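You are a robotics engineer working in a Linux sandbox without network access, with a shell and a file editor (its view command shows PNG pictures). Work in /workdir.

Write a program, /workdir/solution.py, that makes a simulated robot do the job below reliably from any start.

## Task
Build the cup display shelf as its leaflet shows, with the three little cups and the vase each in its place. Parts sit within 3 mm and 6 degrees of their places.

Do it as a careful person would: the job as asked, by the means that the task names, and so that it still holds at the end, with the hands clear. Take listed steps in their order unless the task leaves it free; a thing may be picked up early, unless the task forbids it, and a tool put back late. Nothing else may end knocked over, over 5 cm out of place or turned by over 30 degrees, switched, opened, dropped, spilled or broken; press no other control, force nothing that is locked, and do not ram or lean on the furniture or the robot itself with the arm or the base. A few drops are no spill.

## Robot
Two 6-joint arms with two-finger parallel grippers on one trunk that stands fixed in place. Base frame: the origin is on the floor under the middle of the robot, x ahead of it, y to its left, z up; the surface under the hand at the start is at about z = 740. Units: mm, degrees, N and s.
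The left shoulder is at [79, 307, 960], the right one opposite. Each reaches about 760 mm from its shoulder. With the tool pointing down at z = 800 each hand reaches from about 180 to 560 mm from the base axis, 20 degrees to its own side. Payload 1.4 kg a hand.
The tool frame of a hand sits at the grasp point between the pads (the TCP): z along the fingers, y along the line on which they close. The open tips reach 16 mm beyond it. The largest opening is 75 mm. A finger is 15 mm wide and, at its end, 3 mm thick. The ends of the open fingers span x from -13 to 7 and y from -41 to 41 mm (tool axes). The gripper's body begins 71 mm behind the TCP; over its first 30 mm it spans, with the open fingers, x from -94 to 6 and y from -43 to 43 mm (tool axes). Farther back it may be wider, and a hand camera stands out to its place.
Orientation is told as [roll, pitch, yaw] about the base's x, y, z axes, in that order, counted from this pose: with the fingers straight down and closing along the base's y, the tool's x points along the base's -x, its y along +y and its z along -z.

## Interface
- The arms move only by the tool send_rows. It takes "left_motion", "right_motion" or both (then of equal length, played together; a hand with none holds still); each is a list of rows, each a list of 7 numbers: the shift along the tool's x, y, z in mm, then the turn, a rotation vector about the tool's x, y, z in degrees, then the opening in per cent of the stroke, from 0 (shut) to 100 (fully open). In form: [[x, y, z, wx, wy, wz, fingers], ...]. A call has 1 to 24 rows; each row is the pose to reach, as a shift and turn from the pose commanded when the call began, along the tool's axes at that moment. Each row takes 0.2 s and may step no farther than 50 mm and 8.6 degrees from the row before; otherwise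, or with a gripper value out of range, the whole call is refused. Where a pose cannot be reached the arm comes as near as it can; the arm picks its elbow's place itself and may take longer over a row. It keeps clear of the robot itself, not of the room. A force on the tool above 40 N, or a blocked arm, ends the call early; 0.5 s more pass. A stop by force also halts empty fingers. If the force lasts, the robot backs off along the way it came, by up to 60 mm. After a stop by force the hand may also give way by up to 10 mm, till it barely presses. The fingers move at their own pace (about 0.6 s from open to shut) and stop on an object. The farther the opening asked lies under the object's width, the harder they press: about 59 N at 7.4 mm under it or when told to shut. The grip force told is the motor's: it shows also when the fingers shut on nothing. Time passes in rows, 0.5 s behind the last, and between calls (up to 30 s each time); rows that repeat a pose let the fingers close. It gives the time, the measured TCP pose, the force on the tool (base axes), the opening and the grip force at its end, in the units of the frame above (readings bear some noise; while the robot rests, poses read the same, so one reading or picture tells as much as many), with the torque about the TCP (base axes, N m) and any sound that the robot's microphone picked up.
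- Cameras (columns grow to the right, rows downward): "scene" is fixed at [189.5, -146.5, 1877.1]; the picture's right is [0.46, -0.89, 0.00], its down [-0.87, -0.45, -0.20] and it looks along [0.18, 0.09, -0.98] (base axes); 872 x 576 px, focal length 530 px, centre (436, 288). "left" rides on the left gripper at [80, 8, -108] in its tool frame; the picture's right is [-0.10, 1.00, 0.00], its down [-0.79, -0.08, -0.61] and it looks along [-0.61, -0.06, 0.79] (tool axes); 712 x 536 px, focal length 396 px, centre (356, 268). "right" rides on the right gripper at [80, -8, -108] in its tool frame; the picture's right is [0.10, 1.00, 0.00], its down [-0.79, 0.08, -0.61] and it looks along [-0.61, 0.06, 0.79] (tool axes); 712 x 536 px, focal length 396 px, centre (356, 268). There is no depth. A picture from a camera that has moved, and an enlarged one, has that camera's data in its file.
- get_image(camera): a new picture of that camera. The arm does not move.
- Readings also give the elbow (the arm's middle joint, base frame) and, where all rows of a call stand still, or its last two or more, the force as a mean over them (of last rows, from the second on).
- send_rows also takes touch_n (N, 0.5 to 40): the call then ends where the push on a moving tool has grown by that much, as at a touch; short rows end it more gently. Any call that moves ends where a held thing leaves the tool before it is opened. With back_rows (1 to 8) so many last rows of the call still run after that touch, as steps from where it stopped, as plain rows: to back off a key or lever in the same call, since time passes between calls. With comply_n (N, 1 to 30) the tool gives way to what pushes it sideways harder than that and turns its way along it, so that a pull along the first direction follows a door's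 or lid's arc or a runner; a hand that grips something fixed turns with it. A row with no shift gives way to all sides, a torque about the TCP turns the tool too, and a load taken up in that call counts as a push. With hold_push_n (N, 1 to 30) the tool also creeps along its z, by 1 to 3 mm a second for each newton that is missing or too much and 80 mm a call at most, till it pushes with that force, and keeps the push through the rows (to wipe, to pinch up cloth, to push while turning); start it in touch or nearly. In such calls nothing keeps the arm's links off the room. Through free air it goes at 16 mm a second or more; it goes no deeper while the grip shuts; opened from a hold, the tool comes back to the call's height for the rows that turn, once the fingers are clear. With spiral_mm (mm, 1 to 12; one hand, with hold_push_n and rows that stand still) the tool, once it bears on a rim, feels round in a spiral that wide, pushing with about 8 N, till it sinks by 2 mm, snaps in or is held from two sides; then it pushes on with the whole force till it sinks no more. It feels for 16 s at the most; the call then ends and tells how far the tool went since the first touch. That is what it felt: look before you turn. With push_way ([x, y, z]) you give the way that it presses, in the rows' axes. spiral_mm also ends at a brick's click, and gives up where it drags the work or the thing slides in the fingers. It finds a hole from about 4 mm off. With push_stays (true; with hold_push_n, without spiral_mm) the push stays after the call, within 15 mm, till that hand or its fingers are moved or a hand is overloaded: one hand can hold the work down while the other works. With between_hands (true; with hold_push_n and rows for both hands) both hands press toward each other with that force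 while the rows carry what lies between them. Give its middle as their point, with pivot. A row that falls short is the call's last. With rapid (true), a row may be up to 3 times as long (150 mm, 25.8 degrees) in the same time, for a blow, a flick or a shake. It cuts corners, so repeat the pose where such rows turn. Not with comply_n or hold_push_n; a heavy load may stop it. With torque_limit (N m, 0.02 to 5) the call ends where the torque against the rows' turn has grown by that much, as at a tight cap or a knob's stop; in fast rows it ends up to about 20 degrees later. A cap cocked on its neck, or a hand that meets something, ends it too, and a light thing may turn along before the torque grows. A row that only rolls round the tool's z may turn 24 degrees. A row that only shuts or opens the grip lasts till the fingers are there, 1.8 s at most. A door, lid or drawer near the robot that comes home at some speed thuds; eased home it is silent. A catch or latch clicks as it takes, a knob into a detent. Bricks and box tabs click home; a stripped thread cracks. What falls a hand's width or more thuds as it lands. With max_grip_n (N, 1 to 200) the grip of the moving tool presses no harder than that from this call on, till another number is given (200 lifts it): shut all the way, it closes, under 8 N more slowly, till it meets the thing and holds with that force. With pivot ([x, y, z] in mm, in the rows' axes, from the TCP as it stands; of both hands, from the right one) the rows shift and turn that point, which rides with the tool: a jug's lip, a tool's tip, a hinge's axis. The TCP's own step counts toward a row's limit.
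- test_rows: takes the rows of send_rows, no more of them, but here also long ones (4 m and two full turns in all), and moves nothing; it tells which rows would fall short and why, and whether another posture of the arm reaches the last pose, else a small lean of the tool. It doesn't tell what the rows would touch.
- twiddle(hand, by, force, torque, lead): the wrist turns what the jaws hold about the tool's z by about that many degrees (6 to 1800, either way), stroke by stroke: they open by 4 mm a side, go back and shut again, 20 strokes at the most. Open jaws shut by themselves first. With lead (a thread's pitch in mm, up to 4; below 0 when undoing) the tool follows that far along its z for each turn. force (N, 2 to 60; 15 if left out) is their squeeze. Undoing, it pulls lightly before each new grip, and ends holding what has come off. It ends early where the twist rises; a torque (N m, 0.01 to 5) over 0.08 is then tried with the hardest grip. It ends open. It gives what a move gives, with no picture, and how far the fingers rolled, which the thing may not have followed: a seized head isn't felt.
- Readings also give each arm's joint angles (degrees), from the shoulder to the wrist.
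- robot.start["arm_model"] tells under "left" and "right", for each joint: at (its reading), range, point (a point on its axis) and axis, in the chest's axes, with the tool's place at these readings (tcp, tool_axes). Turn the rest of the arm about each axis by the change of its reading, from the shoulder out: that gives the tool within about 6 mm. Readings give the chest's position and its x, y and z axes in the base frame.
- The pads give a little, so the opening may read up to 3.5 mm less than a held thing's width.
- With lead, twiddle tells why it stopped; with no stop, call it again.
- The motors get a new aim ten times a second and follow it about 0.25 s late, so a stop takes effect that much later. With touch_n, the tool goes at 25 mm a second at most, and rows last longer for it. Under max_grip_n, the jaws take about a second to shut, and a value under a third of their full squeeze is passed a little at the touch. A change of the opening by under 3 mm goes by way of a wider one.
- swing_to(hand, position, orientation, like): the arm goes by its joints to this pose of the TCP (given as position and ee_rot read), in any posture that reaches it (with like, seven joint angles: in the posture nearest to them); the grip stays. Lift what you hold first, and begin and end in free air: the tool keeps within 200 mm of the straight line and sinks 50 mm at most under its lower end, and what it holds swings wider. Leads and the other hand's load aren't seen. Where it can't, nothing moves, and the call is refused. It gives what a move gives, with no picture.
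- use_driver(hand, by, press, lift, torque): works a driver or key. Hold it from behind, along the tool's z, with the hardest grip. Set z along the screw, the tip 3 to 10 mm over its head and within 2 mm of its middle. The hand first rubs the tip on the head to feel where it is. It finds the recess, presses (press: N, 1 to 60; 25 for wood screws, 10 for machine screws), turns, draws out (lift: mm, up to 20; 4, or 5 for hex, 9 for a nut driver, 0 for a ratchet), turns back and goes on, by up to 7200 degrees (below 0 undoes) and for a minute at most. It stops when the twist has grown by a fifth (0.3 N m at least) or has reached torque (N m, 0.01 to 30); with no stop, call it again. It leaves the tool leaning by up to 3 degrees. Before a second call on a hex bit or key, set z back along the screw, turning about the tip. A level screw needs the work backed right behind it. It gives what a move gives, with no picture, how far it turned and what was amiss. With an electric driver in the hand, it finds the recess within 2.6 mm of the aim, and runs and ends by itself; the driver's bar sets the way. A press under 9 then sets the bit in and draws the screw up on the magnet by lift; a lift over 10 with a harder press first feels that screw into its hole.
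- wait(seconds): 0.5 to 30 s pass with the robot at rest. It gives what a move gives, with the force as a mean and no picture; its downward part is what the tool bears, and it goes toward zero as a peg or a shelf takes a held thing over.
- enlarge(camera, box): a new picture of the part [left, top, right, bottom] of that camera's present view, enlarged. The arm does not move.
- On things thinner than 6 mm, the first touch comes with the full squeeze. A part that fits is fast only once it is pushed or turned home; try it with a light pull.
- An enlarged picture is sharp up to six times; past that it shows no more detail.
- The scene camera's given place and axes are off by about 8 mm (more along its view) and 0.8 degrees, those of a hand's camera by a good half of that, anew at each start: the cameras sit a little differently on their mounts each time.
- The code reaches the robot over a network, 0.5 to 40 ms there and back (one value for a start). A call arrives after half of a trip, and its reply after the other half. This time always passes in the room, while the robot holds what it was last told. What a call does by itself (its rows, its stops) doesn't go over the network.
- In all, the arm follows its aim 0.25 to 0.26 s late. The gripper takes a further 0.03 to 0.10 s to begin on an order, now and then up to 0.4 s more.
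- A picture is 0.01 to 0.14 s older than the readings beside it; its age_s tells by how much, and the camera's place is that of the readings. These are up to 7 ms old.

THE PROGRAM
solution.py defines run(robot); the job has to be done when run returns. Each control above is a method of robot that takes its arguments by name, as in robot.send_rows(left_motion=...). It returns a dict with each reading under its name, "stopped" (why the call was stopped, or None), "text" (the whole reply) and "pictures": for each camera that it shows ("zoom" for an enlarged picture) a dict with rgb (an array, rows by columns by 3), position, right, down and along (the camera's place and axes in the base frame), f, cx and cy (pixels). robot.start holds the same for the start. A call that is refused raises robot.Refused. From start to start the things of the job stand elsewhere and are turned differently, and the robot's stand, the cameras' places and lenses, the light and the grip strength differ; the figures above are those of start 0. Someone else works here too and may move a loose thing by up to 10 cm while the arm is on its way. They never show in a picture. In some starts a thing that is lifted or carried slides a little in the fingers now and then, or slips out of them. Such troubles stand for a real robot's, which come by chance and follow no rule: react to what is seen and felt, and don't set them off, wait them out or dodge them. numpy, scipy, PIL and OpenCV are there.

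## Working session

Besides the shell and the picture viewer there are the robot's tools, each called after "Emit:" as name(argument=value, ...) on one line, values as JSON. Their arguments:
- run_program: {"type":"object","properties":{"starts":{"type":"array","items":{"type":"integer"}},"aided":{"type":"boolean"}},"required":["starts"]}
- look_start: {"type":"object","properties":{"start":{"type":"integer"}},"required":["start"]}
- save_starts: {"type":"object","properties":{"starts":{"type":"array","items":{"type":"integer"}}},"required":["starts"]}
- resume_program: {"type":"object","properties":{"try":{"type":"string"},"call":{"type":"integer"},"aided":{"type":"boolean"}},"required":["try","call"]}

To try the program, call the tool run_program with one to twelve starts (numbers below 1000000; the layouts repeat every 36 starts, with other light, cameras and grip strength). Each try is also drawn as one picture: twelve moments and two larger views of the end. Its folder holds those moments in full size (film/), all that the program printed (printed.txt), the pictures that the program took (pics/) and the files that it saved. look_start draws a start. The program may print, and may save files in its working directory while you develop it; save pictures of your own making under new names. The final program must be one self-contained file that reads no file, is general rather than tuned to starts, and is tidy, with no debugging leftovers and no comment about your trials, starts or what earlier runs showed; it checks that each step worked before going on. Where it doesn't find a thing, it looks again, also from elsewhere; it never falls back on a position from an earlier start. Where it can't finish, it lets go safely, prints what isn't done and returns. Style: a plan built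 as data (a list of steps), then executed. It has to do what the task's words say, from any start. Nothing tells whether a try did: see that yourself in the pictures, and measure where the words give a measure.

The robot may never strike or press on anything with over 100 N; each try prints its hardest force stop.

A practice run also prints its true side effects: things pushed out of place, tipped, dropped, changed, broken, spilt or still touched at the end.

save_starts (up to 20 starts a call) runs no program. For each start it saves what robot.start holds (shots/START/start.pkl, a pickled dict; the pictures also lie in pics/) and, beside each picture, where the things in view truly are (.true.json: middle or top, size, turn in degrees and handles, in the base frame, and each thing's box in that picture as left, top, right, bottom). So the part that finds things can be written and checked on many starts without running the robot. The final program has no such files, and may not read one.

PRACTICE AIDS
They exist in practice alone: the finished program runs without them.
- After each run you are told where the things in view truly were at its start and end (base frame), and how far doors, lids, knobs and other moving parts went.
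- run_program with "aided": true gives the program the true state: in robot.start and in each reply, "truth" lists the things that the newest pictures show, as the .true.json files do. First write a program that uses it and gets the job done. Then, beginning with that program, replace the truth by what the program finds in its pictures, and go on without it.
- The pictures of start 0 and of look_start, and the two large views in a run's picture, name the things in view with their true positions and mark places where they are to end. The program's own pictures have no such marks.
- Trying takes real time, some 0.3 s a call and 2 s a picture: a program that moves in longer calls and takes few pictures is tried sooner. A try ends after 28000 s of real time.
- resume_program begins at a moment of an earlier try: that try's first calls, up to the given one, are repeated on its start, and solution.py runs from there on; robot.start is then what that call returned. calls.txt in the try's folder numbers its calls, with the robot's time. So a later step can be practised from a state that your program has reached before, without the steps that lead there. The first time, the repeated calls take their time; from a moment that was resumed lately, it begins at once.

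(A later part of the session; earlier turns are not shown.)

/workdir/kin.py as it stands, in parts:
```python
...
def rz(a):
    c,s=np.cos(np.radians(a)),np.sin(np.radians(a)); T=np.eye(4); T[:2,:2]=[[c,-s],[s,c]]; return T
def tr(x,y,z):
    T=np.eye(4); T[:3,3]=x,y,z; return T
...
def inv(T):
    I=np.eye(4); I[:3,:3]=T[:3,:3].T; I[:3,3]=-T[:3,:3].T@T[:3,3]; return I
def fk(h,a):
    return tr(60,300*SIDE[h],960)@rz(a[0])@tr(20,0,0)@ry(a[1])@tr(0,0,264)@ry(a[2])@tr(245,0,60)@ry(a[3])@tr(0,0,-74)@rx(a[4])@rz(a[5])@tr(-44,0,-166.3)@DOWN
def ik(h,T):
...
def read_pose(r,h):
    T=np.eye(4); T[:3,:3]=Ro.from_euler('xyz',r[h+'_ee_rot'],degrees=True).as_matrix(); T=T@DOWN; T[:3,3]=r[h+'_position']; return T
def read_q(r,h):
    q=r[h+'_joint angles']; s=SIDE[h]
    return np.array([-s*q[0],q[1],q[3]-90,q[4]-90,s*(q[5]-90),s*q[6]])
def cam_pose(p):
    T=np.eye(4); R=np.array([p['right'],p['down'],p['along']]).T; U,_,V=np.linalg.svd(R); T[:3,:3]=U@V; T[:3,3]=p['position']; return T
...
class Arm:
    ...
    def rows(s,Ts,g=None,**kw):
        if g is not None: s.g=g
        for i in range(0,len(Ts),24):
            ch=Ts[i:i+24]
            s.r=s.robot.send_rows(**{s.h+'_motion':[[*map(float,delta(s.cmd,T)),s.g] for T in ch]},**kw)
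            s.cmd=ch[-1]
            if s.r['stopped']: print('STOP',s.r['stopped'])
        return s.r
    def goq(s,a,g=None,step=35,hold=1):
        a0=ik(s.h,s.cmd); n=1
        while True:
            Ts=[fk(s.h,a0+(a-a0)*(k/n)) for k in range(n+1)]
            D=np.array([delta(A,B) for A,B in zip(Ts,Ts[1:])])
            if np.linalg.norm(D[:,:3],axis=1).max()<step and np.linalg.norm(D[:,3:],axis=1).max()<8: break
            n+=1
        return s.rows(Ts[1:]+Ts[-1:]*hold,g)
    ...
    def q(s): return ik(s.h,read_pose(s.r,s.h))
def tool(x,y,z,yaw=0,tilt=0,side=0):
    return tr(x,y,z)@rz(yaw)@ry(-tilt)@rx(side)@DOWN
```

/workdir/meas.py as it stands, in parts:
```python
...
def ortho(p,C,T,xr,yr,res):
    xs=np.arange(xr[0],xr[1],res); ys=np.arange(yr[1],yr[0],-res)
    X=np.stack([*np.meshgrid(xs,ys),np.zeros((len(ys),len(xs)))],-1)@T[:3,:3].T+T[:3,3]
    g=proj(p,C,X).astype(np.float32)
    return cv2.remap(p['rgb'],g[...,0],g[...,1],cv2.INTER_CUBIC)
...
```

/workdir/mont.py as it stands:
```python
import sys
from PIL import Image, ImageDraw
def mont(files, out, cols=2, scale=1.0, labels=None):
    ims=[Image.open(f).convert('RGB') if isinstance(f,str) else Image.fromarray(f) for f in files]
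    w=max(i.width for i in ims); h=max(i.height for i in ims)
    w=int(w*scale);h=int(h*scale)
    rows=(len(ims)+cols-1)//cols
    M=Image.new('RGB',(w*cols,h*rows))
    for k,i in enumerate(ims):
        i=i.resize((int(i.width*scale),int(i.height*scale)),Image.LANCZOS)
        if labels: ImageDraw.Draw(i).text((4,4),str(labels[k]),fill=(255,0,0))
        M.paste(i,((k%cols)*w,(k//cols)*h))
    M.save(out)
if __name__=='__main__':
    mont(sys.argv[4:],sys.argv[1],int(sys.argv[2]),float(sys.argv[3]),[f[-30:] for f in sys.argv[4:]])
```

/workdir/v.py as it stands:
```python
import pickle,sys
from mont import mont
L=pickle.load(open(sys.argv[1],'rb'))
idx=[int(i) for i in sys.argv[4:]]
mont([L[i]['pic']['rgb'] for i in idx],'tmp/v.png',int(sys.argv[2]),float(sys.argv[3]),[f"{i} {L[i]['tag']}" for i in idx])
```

Emit:
run_program(starts=[3,8])

```text
start 3: the program ran to its end; ended at 12 s after 15 calls; force stops 0; side effects: none; picture: runs/006_start3/film.png
truly, at the start (base frame, mm): shelf plinth middle [381.0, 5.0, 751.0], turned -86.0 degrees; short upright middle [374.0, 362.0, 783.0], turned -87.0 degrees; short upright middle [377.0, 312.0, 783.0], turned -87.0 degrees; tall upright middle [454.0, 367.0, 817.0], turned -87.0 degrees; short upright middle [459.0, 267.0, 783.0], turned -87.0 degrees; tall upright middle [457.0, 317.0, 817.0], turned -87.0 degrees; short upright middle [462.0, 217.0, 783.0], turned -87.0 degrees; four-slot board middle [567.0, 155.0, 746.0], turned -84.0 degrees; three-slot board middle [530.0, -53.0, 746.0], turned -71.0 degrees; long top board middle [327.0, -277.0, 746.0], turned 113.0 degrees; end crest middle [507.0, 431.0, 760.0], turned 78.0 degrees; end crest middle [282.0, 316.0, 760.0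], turned 179.0 degrees; thimble cup middle [543.0, -373.0, 756.0], turned 46.0 degrees; little vase middle [448.0, -403.0, 781.0], turned -37.0 degrees; thimble cup middle [271.0, -109.0, 756.0], turned 163.0 degrees; thimble cup middle [434.0, -226.0, 756.0], turned 91.0 degrees
truly, at the end (base frame, mm): shelf plinth middle [381.0, 5.0, 751.0], turned -86.0 degrees; short upright middle [374.0, 362.0, 783.0], turned -87.0 degrees; short upright middle [377.0, 312.0, 783.0], turned -87.0 degrees; tall upright middle [454.0, 367.0, 817.0], turned -87.0 degrees; short upright middle [459.0, 267.0, 783.0], turned -87.0 degrees; tall upright middle [457.0, 317.0, 817.0], turned -87.0 degrees; short upright middle [462.0, 217.0, 783.0], turned -87.0 degrees; four-slot board middle [567.0, 155.0, 746.0], turned -84.0 degrees; three-slot board middle [530.0, -53.0, 746.0], turned -71.0 degrees; long top board middle [327.0, -277.0, 746.0], turned 113.0 degrees; end crest middle [507.0, 431.0, 760.0], turned 78.0 degrees; end crest middle [282.0, 316.0, 760.0], turned 179.0 degrees; thimble cup middle [543.0, -373.0, 756.0], turned 46.0 degrees; little vase middle [448.0, -403.0, 781.0], turned -37.0 degrees; thimble cup middle [271.0, -109.0, 756.0], turned 163.0 degrees; thimble cup middle [434.0, -226.0, 756.0], turned 91.0 degrees

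start 8: the program ran to its end; ended at 14 s after 9 calls; force stops 0; side effects: none; picture: runs/006_start8/film.png
truly, at the start (base frame, mm): shelf plinth middle [486.0, -42.0, 751.0], turned -88.0 degrees; short upright middle [489.0, 398.0, 783.0], turned -92.0 degrees; short upright middle [487.0, 348.0, 783.0], turned -92.0 degrees; tall upright middle [568.0, 395.0, 817.0], turned -92.0 degrees; short upright middle [565.0, 295.0, 783.0], turned -92.0 degrees; tall upright middle [567.0, 345.0, 817.0], turned -92.0 degrees; short upright middle [563.0, 246.0, 783.0], turned -92.0 degrees; four-slot board middle [603.0, 83.0, 746.0], turned -94.0 degrees; three-slot board middle [592.0, -100.0, 746.0], turned -88.0 degrees; long top board middle [351.0, -172.0, 746.0], turned 91.0 degrees; end crest middle [386.0, 37.0, 760.0], turned -59.0 degrees; end crest middle [348.0, 360.0, 760.0], turned 113.0 degrees; thimble cup middle [559.0, -310.0, 756.0], turned -83.0 degrees; little vase middle [479.0, -440.0, 781.0], turned -42.0 degrees; thimble cup middle [472.0, -289.0, 756.0], turned -99.0 degrees; thimble cup middle [349.0, -434.0, 756.0], turned 151.0 degrees
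truly, at the end (base frame, mm): shelf plinth middle [486.0, -42.0, 751.0], turned -88.0 degrees; short upright middle [489.0, 398.0, 783.0], turned -92.0 degrees; short upright middle [487.0, 348.0, 783.0], turned -92.0 degrees; tall upright middle [568.0, 395.0, 817.0], turned -92.0 degrees; short upright middle [565.0, 295.0, 783.0], turned -92.0 degrees; tall upright middle [567.0, 345.0, 817.0], turned -92.0 degrees; short upright middle [563.0, 246.0, 783.0], turned -92.0 degrees; four-slot board middle [603.0, 83.0, 746.0], turned -94.0 degrees; three-slot board middle [592.0, -100.0, 746.0], turned -88.0 degrees; long top board middle [351.0, -172.0, 746.0], turned 91.0 degrees; end crest middle [386.0, 37.0, 760.0], turned -59.0 degrees; end crest middle [348.0, 360.0, 760.0], turned 113.0 degrees; thimble cup middle [559.0, -310.0, 756.0], turned -83.0 degrees; little vase middle [479.0, -440.0, 781.0], turned -42.0 degrees; thimble cup middle [472.0, -289.0, 756.0], turned -99.0 degrees; thimble cup middle [349.0, -434.0, 756.0], turned 151.0 degrees
```

```bash
cd /workdir; ls -l --time-style=full-iso runs/*_start{3,8}/{solution.py,log.pkl} | tail -8; python3 v.py runs/*_start8/log.pkl 2 0.85 0 1 3 4
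```

```text
-rw-r--r-- 1 agent agent 48713184 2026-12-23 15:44:57.488432351 +0000 runs/004_start3/log.pkl
-rw-r--r-- 1 agent agent     2271 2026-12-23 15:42:46.610052910 +0000 runs/004_start3/solution.py
-rw-r--r-- 1 agent agent 21015068 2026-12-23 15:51:08.924445927 +0000 runs/005_start3/log.pkl
-rw-r--r-- 1 agent agent     1590 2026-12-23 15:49:55.506249726 +0000 runs/005_start3/solution.py
-rw-r--r-- 1 agent agent 13272892 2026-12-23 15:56:05.316456759 +0000 runs/006_start3/log.pkl
-rw-r--r-- 1 agent agent     1790 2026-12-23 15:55:46.289423037 +0000 runs/006_start3/solution.py
-rw-r--r-- 1 agent agent  7545900 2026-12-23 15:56:12.140457009 +0000 runs/006_start8/log.pkl
-rw-r--r-- 1 agent agent     1790 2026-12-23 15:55:53.071805303 +0000 runs/006_start8/solution.py
```

View /workdir/tmp/v.png

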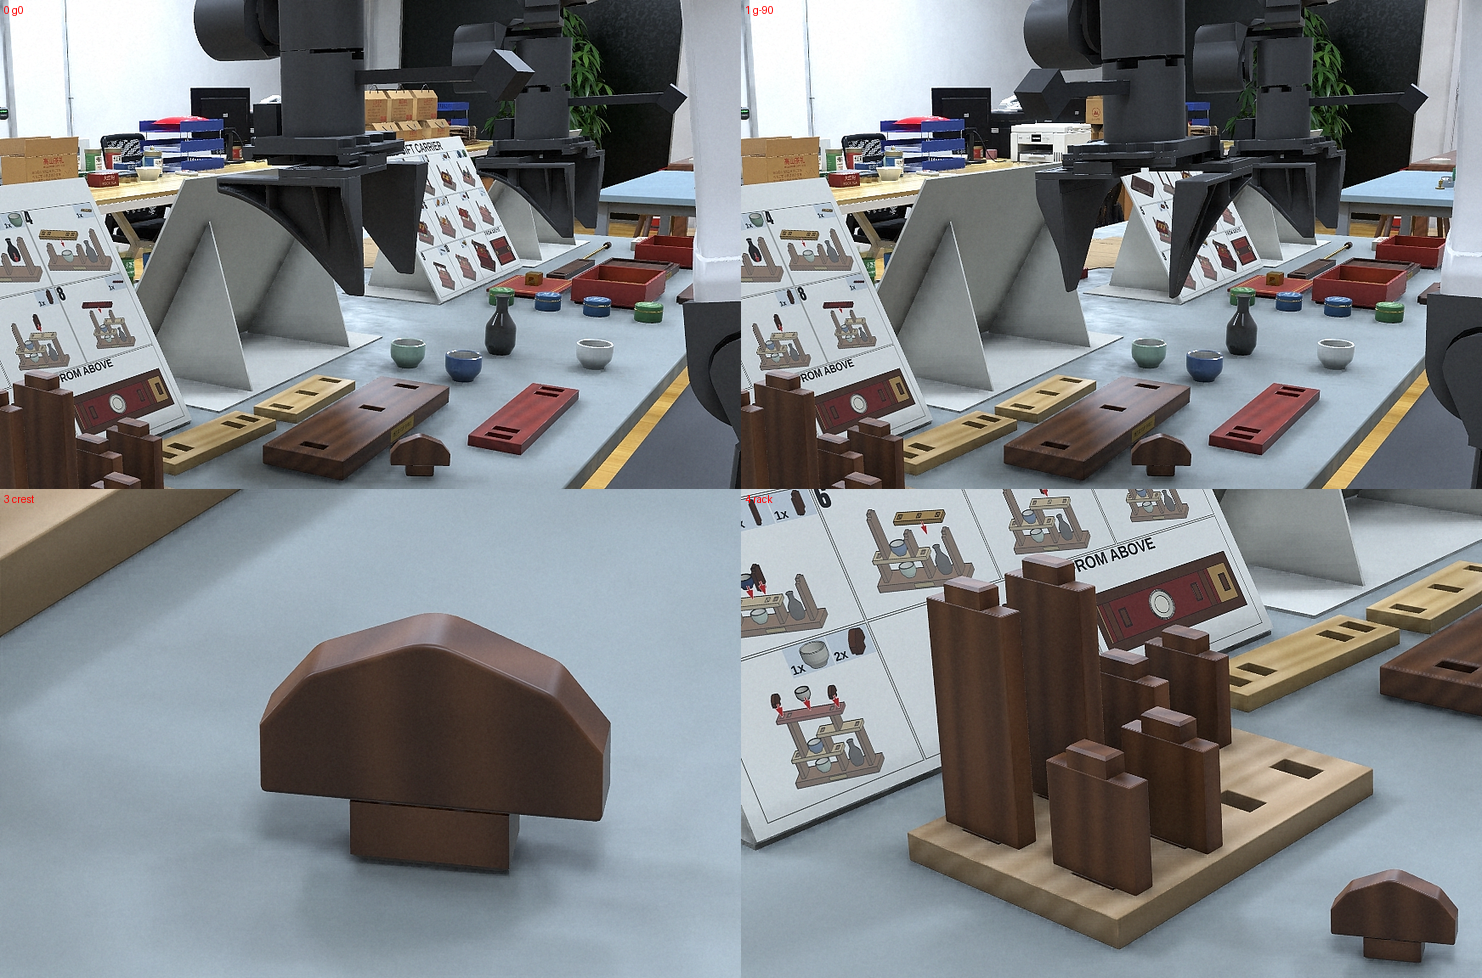

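```bash
cd /workdir; python3 v.py runs/006_start3/log.pkl 2 0.85 1 2 3 9
```

```text
(no output)
```

View /workdir/tmp/v.png

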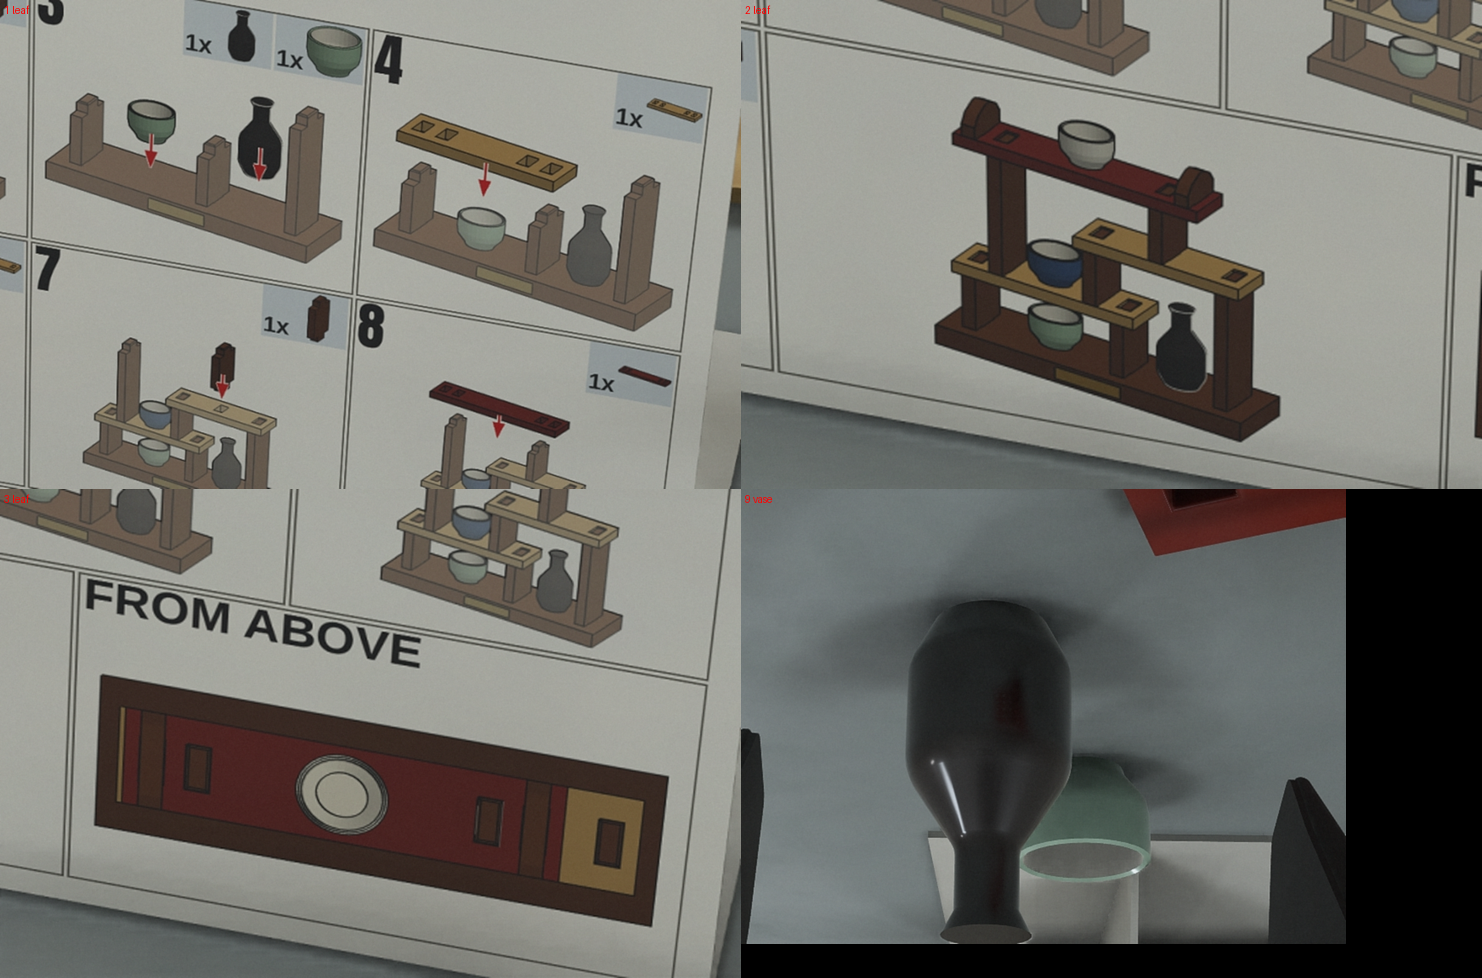

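```bash
cd /workdir; cat > t5.py <<'EOF'
from meas import *
from mont import mont
L=pickle.load(open('runs/006_start3/log.pkl','rb'))
def fitP(X,u):
    A=[]
    for x,(a,b) in zip(X,u):
        x=np.r_[np.array(x)/100,1]; a/=500;b/=500
        A+=[np.r_[x,0*x,-a*x],np.r_[0*x,x,-b*x]]
    P=np.linalg.svd(np.array(A))[2][-1].reshape(3,4)
    return np.diag([500,500,1])@P@np.diag([.01,.01,.01,1])
def pr(P,X): y=np.c_[X,np.ones(len(X))]@P.T; return y[:,:2]/y[:,2:]
def refine(img,P,segs):
    g=cv2.GaussianBlur(img.astype(np.float32).sum(2),(0,0),1.0); ridge=cv2.GaussianBlur(g,(0,0),2.5)-g
    X=np.concatenate([np.linspace(a,b,14)[1:-1] for a,b in segs]); D=np.concatenate([np.tile(np.array(b)-a,(12,1)) for a,b in segs]).astype(float)
    for R in (3,2,2):
        u=pr(P,X); d=pr(P,X+D*1e-3)-u; d/=np.linalg.norm(d,axis=1)[:,None]; n=np.c_[-d[:,1],d[:,0]]
        s=np.arange(-R,R+.01,.1); G=u[:,None]+n[:,None]*s[:,None]; v=map_coordinates(g,[G[...,1],G[...,0]],order=3)
        t=u+n*s[v.argmin(1)][:,None]
        sc=np.abs(P)+np.abs(P[2:]).max()*1e-4
        o=least_squares(lambda v:np.r_[((pr(P+sc*v.reshape(3,4),X)-t)*n).sum(1),v*1],np.zeros(12),loss='cauchy',f_scale=.4); P=P+sc*o.x.reshape(3,4)
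    print(np.median(np.abs(o.fun))); return P
def top(x0,x1,w,z): return [((x0,-w,z),(x1,-w,z)),((x1,-w,z),(x1,w,z)),((x0,-w,z),(x0,w,z))]
def circ(x,z,r): a=np.linspace(0,6.283,40); return np.c_[x+r*np.cos(a),r*np.sin(a),0*a+z]
def show(img,P,segs,C,k=3):
    im=cv2.resize(img,None,fx=k,fy=k,interpolation=cv2.INTER_CUBIC); im=(255*(im/255.)**.7).astype(np.uint8)
    for X in [np.linspace(a,b,12) for a,b in segs]+C:
        for u in pr(P,X): cv2.circle(im,tuple(((u+.5)*k-.5).round().astype(int)),1,(0,255,255),-1)
    return im
f=lambda x,y:((x-741)/.85,y/.85)
img=L[2]['pic']['rgb']
X=[(-140,-44,0),(140,-44,0),(140,44,0),(140,-44,-22),(-127,-28,201),(92,-28,201),(92,28,201),(130,-28,134),(130,28,134),(-20,-28,134),(-130,-28,67),(35,-28,67)]
u=[f(936,323),f(1242,421),f(1280,397),f(1241,441),f(953,134),f(1198,209),f(1223,193),f(1240,287),f(1264,272),f(1074,235),f(952,260),f(1134,316)]
P=fitP(X,u); print(pr(P,np.array(X))-u)
segs=top(-140,140,44,0)+top(-127,92,28,201)+top(-20,130,28,134)+top(-130,35,28,67)+[((121,-28,0),(121,-28,120)),((109,-28,0),(109,-28,120)),((-121,-28,0),(-121,-28,55)),((-96,-28,67),(-96,-28,189))]
P=refine(img,P,segs)
C=[circ(-47.5,32,22),circ(-47.5,99,22),circ(-17.5,233,22),circ(67.5,82,10)]
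a=show(img,P,segs,C)[300:1600,650:1950]
Image=__import__('PIL.Image').Image
Image.fromarray(a).save('tmp/v.png')
EOF
python3 t5.py
```

```text
[[-0.05  0.33]
 [-0.1  -0.56]
 [-0.11 -0.  ]
 [ 0.64 -0.25]
 [ 0.75 -0.76]
 [ 0.29  0.47]
 [-0.28  0.55]
 [-0.02  0.02]
 [ 0.57 -0.68]
 [-1.49 -0.42]
 [ 0.4  -0.02]
 [-0.6   1.32]]
0.14160856833268076
```

View /workdir/tmp/v.png

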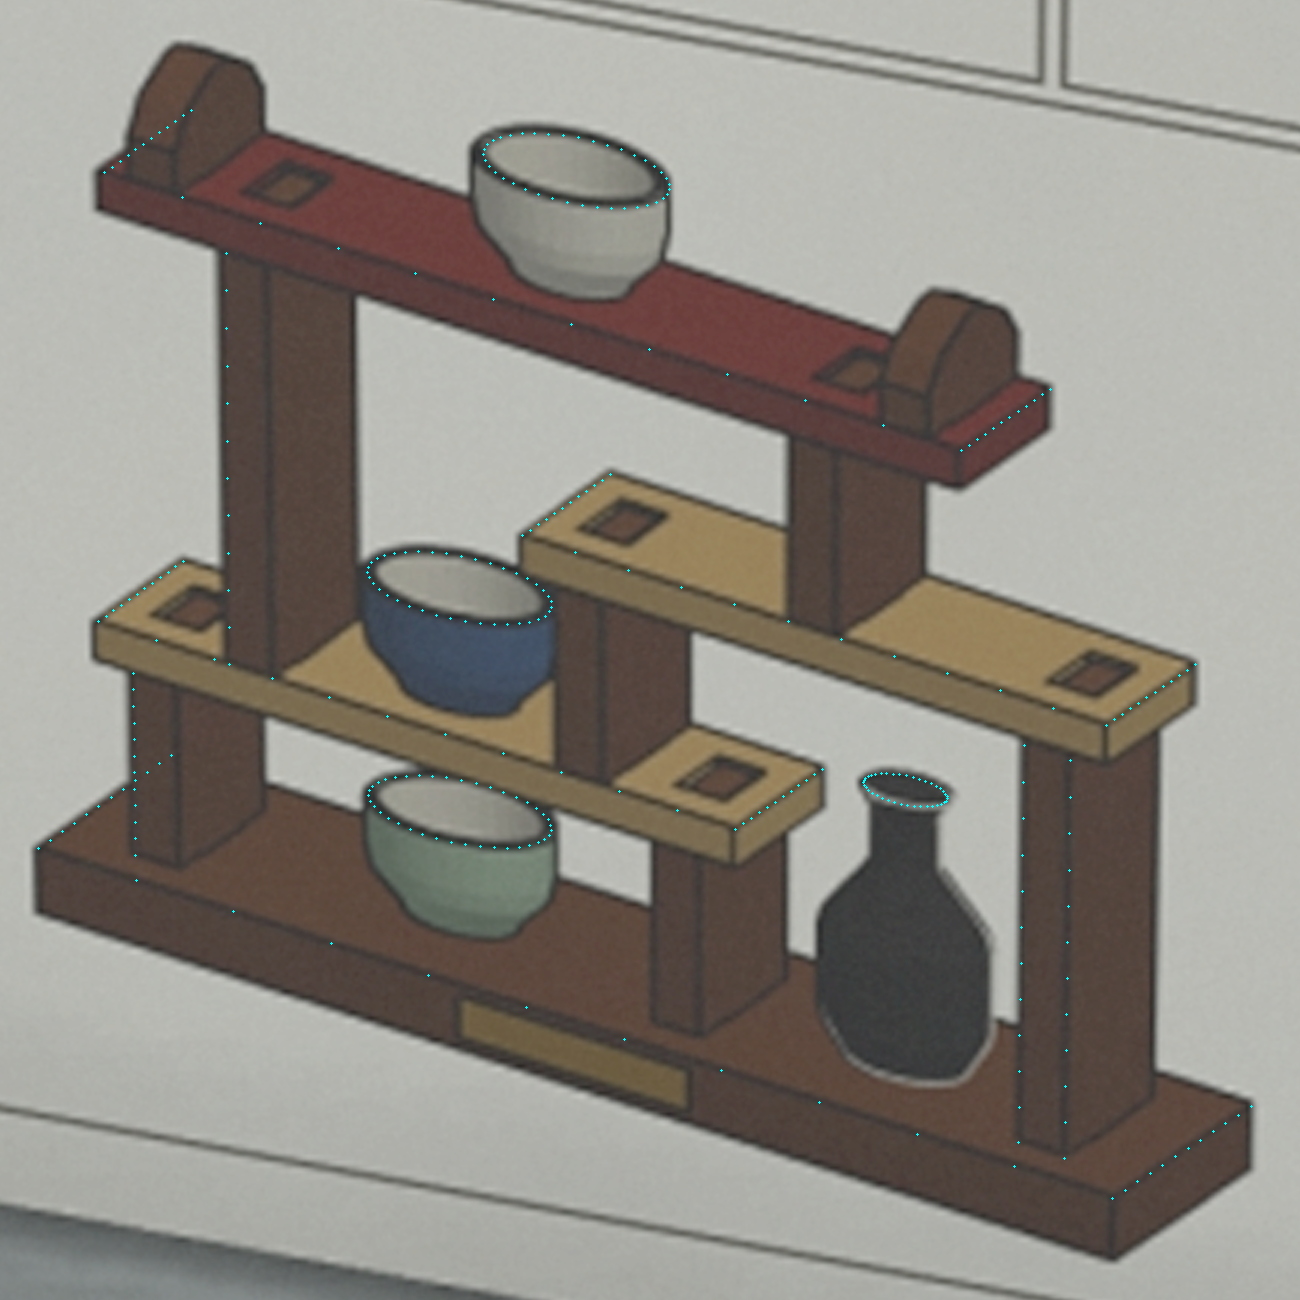

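```bash
cd /workdir; cat >> t5.py <<'EOF'
def fitcirc(img,P,x,z,r,arc=(0,360),R=3):
    g=cv2.GaussianBlur(img.astype(np.float32).sum(2),(0,0),1.0); a=np.radians(np.linspace(*arc,90))
    best=min(((map_coordinates(g,pr(P,np.c_[x+dx+rr*np.cos(a),dy+rr*np.sin(a),0*a+z]).T[::-1],order=1).mean(),x+dx,dy,rr) for dx in np.arange(-3,3,.2) for dy in np.arange(-3,3,.25) for rr in np.arange(r-2,r+1.5,.25)))
    return np.round(best[1:],2)
for x,z in ((-47.5,32),(-47.5,99),(-17.5,233)): print(fitcirc(img,P,x,z,22))
print(fitcirc(-img.astype(float),P,67.5,82,10))
img=L[3]['pic']['rgb']
f=lambda x,y:(x/.85,(y-489)/.85)
H=cv2.getPerspectiveTransform(np.float32([(-140,44),(140,44),(140,-44),(-140,-44)]),np.float32([f(101,675),f(668,776),f(652,926),f(95,825)]))
P=np.c_[H[:,:2],np.zeros(3),H[:,2]]
P=refine(img,P,top(-140,140,44,0)+[((-140,44,0),(140,44,0))])
print('white from above',fitcirc(img,P,-17.5,0,22),fitcirc(img,P,-17.5,0,14.5))
xs=np.arange(-145,145,.1); g=cv2.GaussianBlur(img.astype(np.float32).sum(2),(0,0),.7)
v=np.mean([map_coordinates(g,pr(P,np.c_[xs,0*xs+y,0*xs]).T[::-1],order=3) for y in (-3,-1.5,0,1.5,3)],0)
from scipy.signal import find_peaks
print(xs[find_peaks(-v,prominence=8)[0]])
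EOF
python3 t5.py | tail -8
cat > t6.py <<'EOF'
from meas import *
from mont import mont
from PIL import Image
L=pickle.load(open('runs/006_start8/log.pkl','rb'))
p=L[3]['pic']; C=cam_pose(p); P=tr(348,360,740)@rz(113)
# front face of the crest, rectified
V=np.eye(4); V[:3,:3]=[[0,0,1],[1,0,0],[0,1,0]]
Cc=inv(P)@C; s=np.sign(Cc[0,3]); print(Cc[:3,3])
a=ortho(p,Cc,tr(6*s,0,0)@V,(-55,55),(-25,65),0.1)
p=L[0]['pic']; T=read_pose(L[0]['last'],'left'); V2=np.eye(4); V2[:3,:3]=[[1,0,0],[0,0,1],[0,-1,0]]
b=ortho(p,inv(T)@cam_pose(p),V2,(-130,130),(-30,200),0.25)
for x in range(-120,130,20): cv2.line(b,(int((x+130)*4),0),(int((x+130)*4),920),(255,0,0) if x else (0,255,0),1)
for z in range(-20,200,20): cv2.line(b,(0,int((200-z)*4)),(1040,int((200-z)*4)),(255,0,0) if z else (0,255,0),1)
Image.fromarray(np.hstack([a[:,150:950],(255*(b[:900]/255)**.6).astype(np.uint8)])).save('tmp/v.png')
EOF
python3 t6.py
```

```text
0.14160856833268076
[-47.7    1.    21.75]
[-47.3    0.5   22.25]
[-19.7    1.25  21.5 ]
[64.5   2.75 11.25]
0.08613822250825767
white from above [-17.9    0.25  23.25] [-17.9   -0.25  13.  ]
[-140.2 -131.1 -127.5 -119.9 -107.4  -96.7  -84.3  -41.6  -39.7  -38.5  -30.8   -5.2    2.4    3.6    5.5   48.5   50.8   59.9   72.2   84.7   92.3  109.8  120.2  121.6  131.   140.2]
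[582.3   96.01 355.4 ]
```

View /workdir/tmp/v.png

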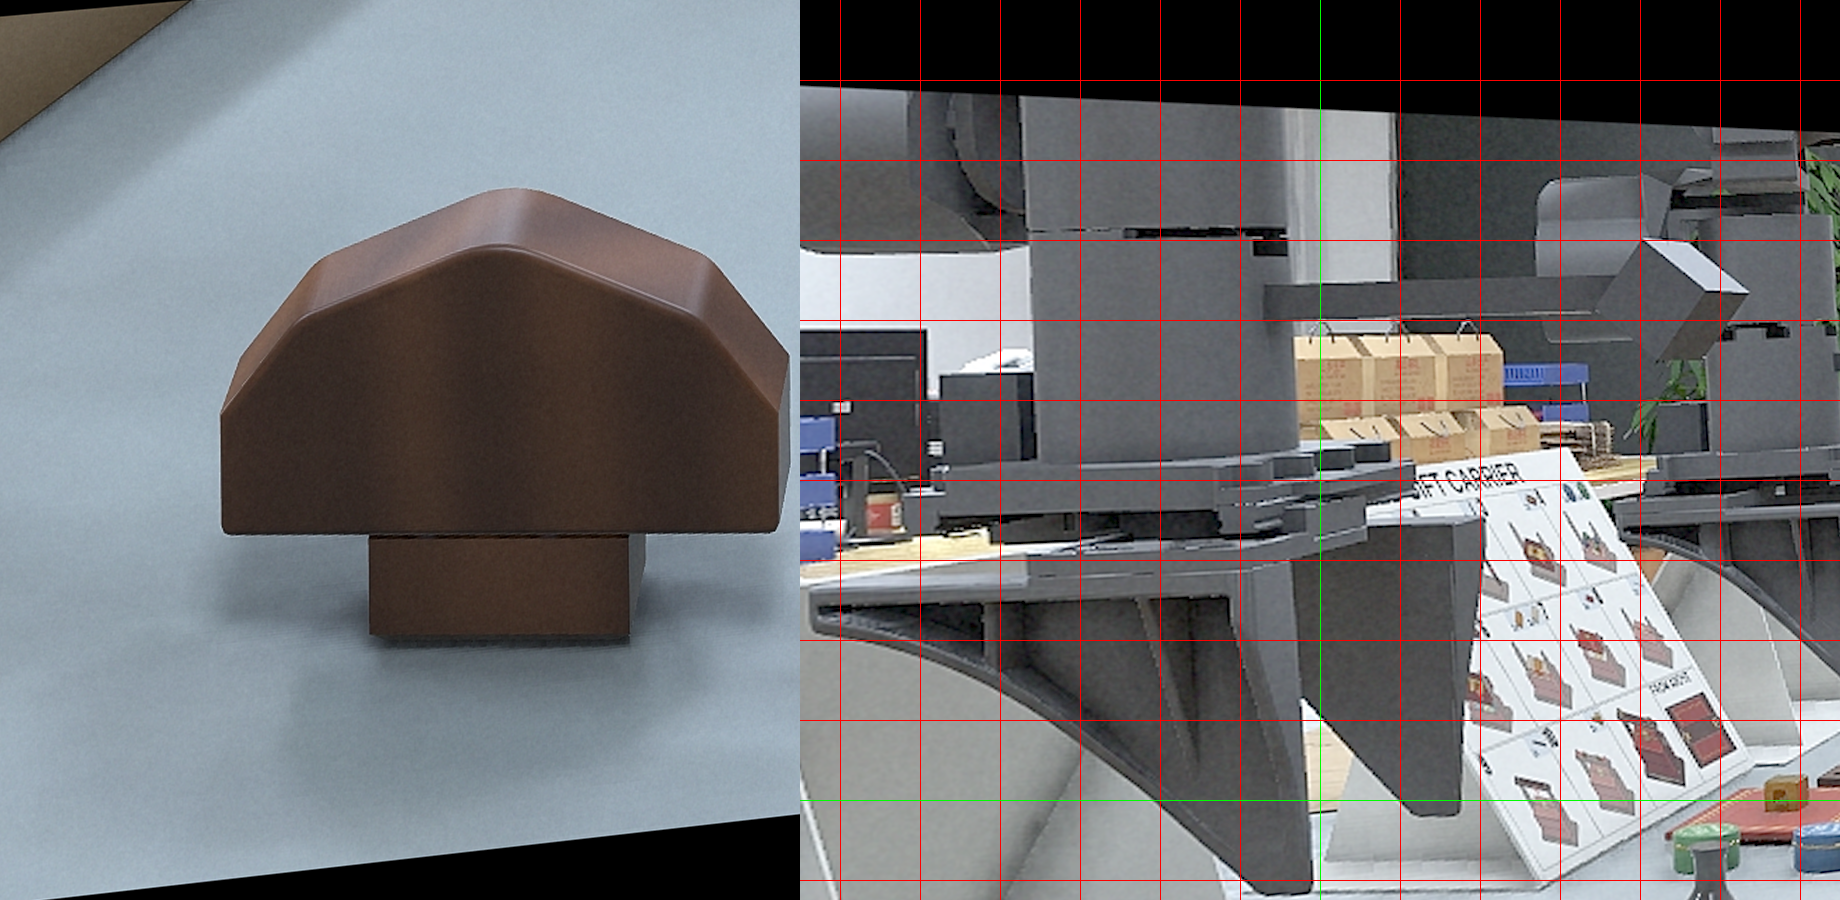

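```bash
cd /workdir
cat > t7.py <<'EOF'
from meas import *
from mont import mont
ims=[]
K=[0,2,3,4,5,7,10,11,12,14,16,17]
for s in K:
    p=pickle.load(open(f'shots/{s}/start.pkl','rb'))['pictures']['scene']
    a=ortho(p,cam_pose(p),tr(0,0,740)@rz(-90),(-700,750),(100,950),2.5).copy()
    for y in (300,-300): cv2.circle(a,(int((700-y)/2.5),int((950-60)/2.5)),int(530/2.5),(255,0,0),1)
    ims.append(a)
mont(ims,'tmp/v.png',3,1,K)
EOF
python3 t7.py
```

```text
(no output)
```

View /workdir/tmp/v.png

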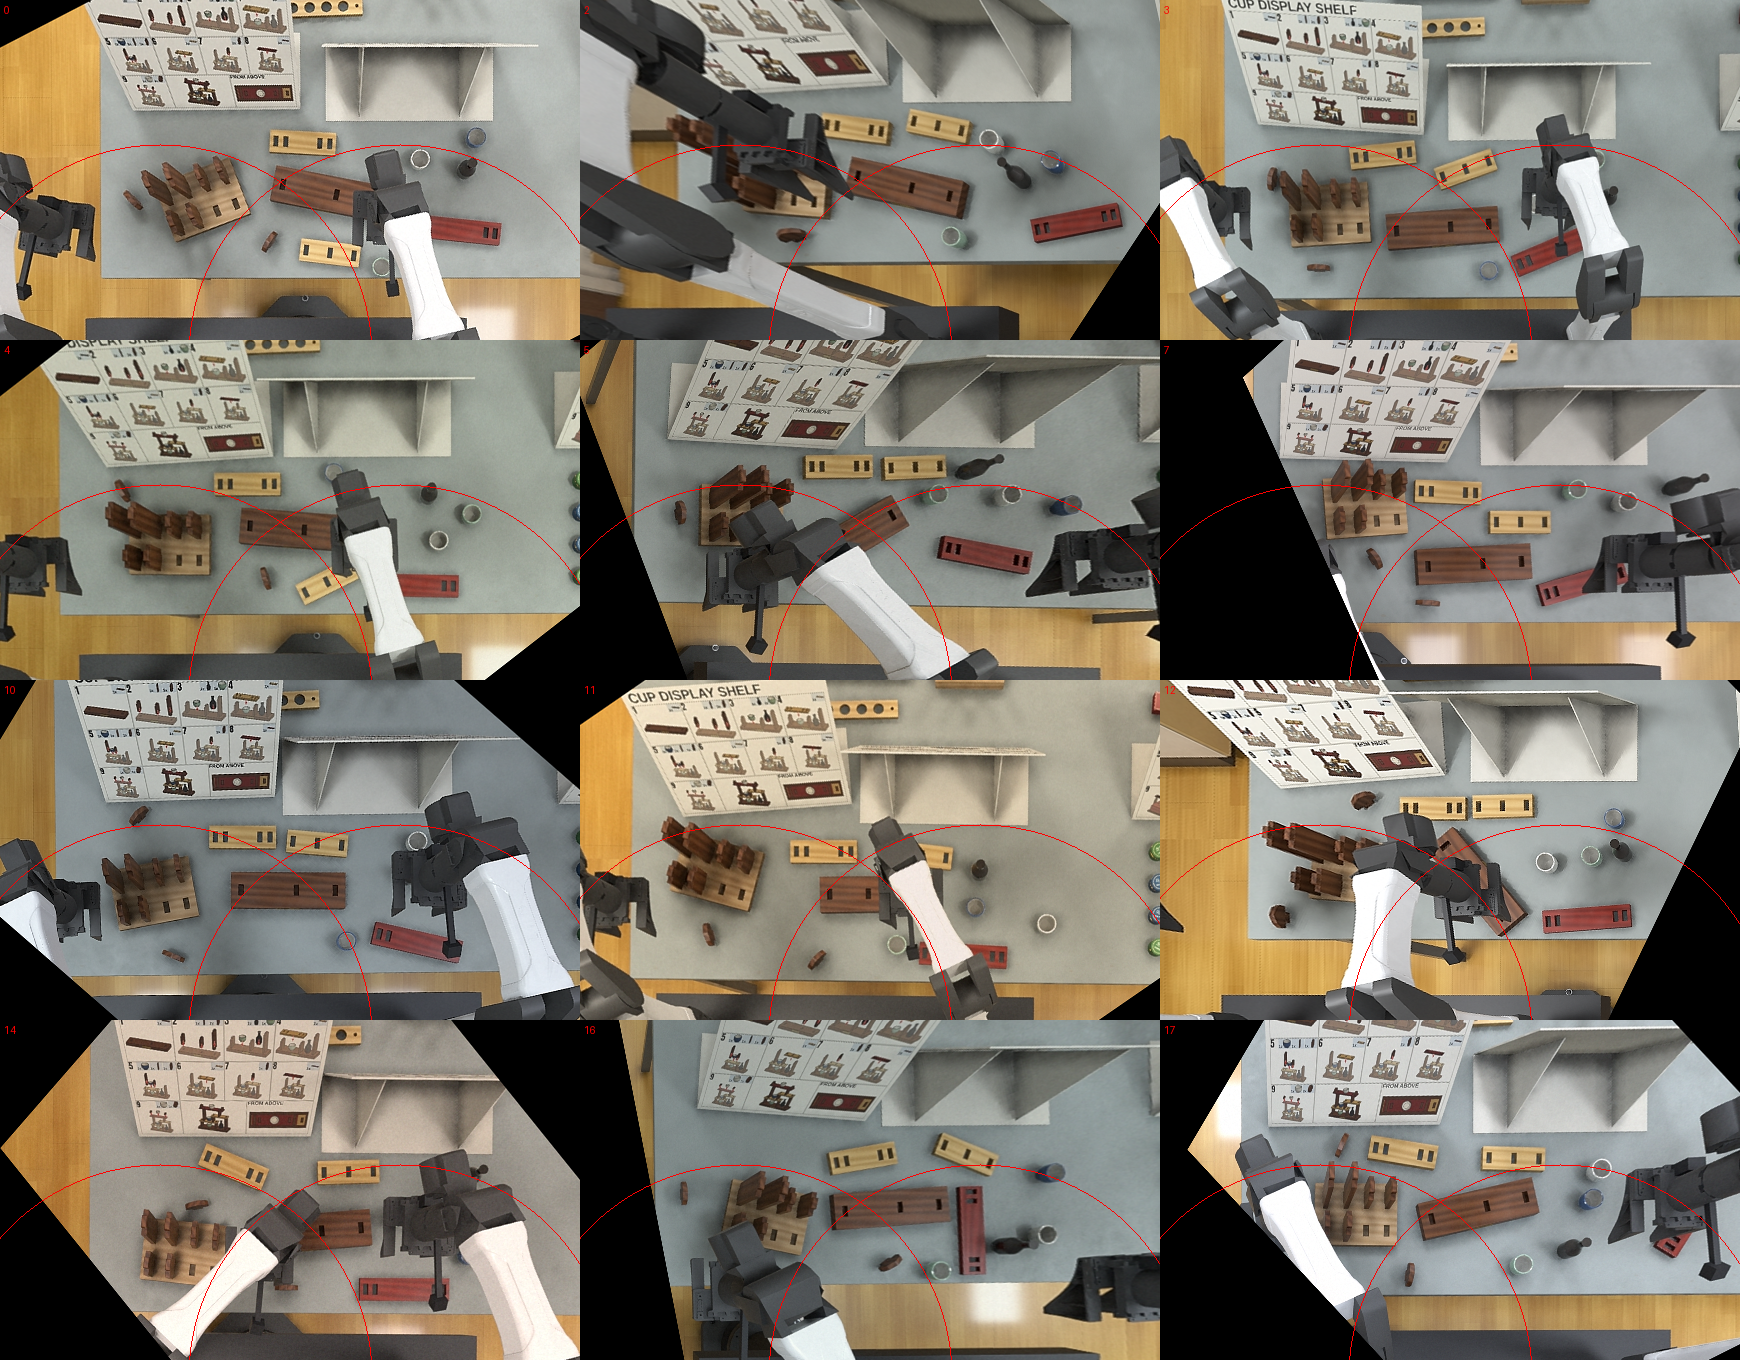

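```bash
cd /workdir; ls
cat > solution.py <<'EOF'
import sys; sys.path.insert(0,'/workdir')
from kin import *
import pickle, os, time
B=np.array([.3,1.25,.75,.6,.6,.8])
def run(robot):
    h='right'; A=Arm(robot,h); rng=np.random.default_rng(0); log=[]
    def send(qs,tag,target):
        before=A.q()
        A.rows([fk(h,q) for q in qs]); log.append(dict(tag=tag,target=target,cmd=np.array(qs),before=before,q=A.q(),qr=read_q(A.r,h),pos=np.array(A.r[h+'_position']),t=A.r['time'],F=A.r[h+'_wrist_force']))
    for n in range(8):
        while True:
            T=tool(rng.uniform(330,480),rng.uniform(-300,-50),rng.uniform(880,960),rng.uniform(-20,100),rng.uniform(0,30)); q=ik(h,T)
            if q is not None and q[3]<-8 and abs(q[5])<110 and q[2]>-50: break
        A.goq(q,hold=0); log.append(dict(tag='go',target=q,q=A.q()))
        for per,amp in ((1,2.2),(2,1.8)):
            N=16 if per==1 else 22
            qs=[q+B*(0.9+(amp-.9)*(1-k/(N-1)))*(1 if (k//per)%2 else -1)*np.array([1,1,-1,1,1,1]) for k in range(N)]+[q]
            send(qs,f'dither{per}',q)
            r=robot.wait(seconds=2); A.r=r; log.append(dict(tag='wait',target=q,q=A.q()))
        # slow creep of the wrist joints
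        s=rng.choice([-1,1],6)*[1,0,0,1,1,1]
        for k in range(1,9): send([q+s*(B*.5+.15*k)],'creep',q)
    pickle.dump(log,open('log.pkl','wb'))
EOF
```

```text
__pycache__
kin.py
meas.py
mont.py
pics
runs
shots
solution.py
start0
t1.py
t2.py
t3.py
t4.py
t5.py
t6.py
t7.py
tmp
v.py
```

Emit:
run_program(starts=[3,4])

```text
start 3: the program ran to its end; ended at 176 s after 104 calls; force stops 0; side effects: none; picture: runs/007_start3/film.png
truly, at the start (base frame, mm): shelf plinth middle [381.0, 5.0, 751.0], turned -86.0 degrees; short upright middle [374.0, 362.0, 783.0], turned -87.0 degrees; short upright middle [377.0, 312.0, 783.0], turned -87.0 degrees; tall upright middle [454.0, 367.0, 817.0], turned -87.0 degrees; short upright middle [459.0, 267.0, 783.0], turned -87.0 degrees; tall upright middle [457.0, 317.0, 817.0], turned -87.0 degrees; short upright middle [462.0, 217.0, 783.0], turned -87.0 degrees; four-slot board middle [567.0, 155.0, 746.0], turned -84.0 degrees; three-slot board middle [530.0, -53.0, 746.0], turned -71.0 degrees; long top board middle [327.0, -277.0, 746.0], turned 113.0 degrees; end crest middle [507.0, 431.0, 760.0], turned 78.0 degrees; end crest middle [282.0, 316.0, 760.0], turned 179.0 degrees; thimble cup middle [543.0, -373.0, 756.0], turned 46.0 degrees; little vase middle [448.0, -403.0, 781.0], turned -37.0 degrees; thimble cup middle [271.0, -109.0, 756.0], turned 163.0 degrees; thimble cup middle [434.0, -226.0, 756.0], turned 91.0 degrees
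truly, at the end (base frame, mm): shelf plinth middle [381.0, 5.0, 751.0], turned -86.0 degrees; short upright middle [374.0, 362.0, 783.0], turned -87.0 degrees; short upright middle [377.0, 312.0, 783.0], turned -87.0 degrees; tall upright middle [454.0, 367.0, 817.0], turned -87.0 degrees; short upright middle [459.0, 267.0, 783.0], turned -87.0 degrees; tall upright middle [457.0, 317.0, 817.0], turned -87.0 degrees; short upright middle [462.0, 217.0, 783.0], turned -87.0 degrees; four-slot board middle [567.0, 155.0, 746.0], turned -84.0 degrees; three-slot board middle [530.0, -53.0, 746.0], turned -71.0 degrees; long top board middle [327.0, -277.0, 746.0], turned 113.0 degrees; end crest middle [507.0, 431.0, 760.0], turned 78.0 degrees; end crest middle [282.0, 316.0, 760.0], turned 179.0 degrees; thimble cup middle [543.0, -373.0, 756.0], turned 46.0 degrees; little vase middle [448.0, -403.0, 781.0], turned -37.0 degrees; thimble cup middle [271.0, -109.0, 756.0], turned 163.0 degrees; thimble cup middle [434.0, -226.0, 756.0], turned 91.0 degrees

start 4: the program ran to its end; ended at 175 s after 104 calls; force stops 0; side effects: none; picture: runs/007_start4/film.png
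truly, at the start (base frame, mm): shelf plinth middle [469.0, -44.0, 751.0], turned -95.0 degrees; short upright middle [395.0, 349.0, 783.0], turned -91.0 degrees; short upright middle [395.0, 299.0, 783.0], turned -91.0 degrees; tall upright middle [475.0, 349.0, 817.0], turned -91.0 degrees; short upright middle [474.0, 249.0, 783.0], turned -91.0 degrees; tall upright middle [475.0, 299.0, 817.0], turned -91.0 degrees; short upright middle [474.0, 199.0, 783.0], turned -91.0 degrees; four-slot board middle [585.0, 80.0, 746.0], turned -90.0 degrees; three-slot board middle [340.0, -118.0, 746.0], turned 116.0 degrees; long top board middle [330.0, -338.0, 746.0], turned -91.0 degrees; end crest middle [567.0, 387.0, 760.0], turned -65.0 degrees; end crest middle [348.0, 32.0, 760.0], turned -74.0 degrees; thimble cup middle [502.0, -476.0, 756.0], turned 142.0 degrees; little vase middle [551.0, -371.0, 781.0], turned 96.0 degrees; thimble cup middle [604.0, -139.0, 756.0], turned 86.0 degrees; thimble cup middle [438.0, -395.0, 756.0], turned -25.0 degrees
truly, at the end (base frame, mm): shelf plinth middle [469.0, -44.0, 751.0], turned -95.0 degrees; short upright middle [395.0, 349.0, 783.0], turned -91.0 degrees; short upright middle [395.0, 299.0, 783.0], turned -91.0 degrees; tall upright middle [475.0, 349.0, 817.0], turned -91.0 degrees; short upright middle [474.0, 249.0, 783.0], turned -91.0 degrees; tall upright middle [475.0, 299.0, 817.0], turned -91.0 degrees; short upright middle [474.0, 199.0, 783.0], turned -91.0 degrees; four-slot board middle [585.0, 80.0, 746.0], turned -90.0 degrees; three-slot board middle [340.0, -118.0, 746.0], turned 116.0 degrees; long top board middle [330.0, -338.0, 746.0], turned -91.0 degrees; end crest middle [567.0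, 387.0, 760.0], turned -65.0 degrees; end crest middle [348.0, 32.0, 760.0], turned -74.0 degrees; thimble cup middle [502.0, -476.0, 756.0], turned 142.0 degrees; little vase middle [551.0, -371.0, 781.0], turned 96.0 degrees; thimble cup middle [604.0, -139.0, 756.0], turned 86.0 degrees; thimble cup middle [438.0, -395.0, 756.0], turned -25.0 degrees
```

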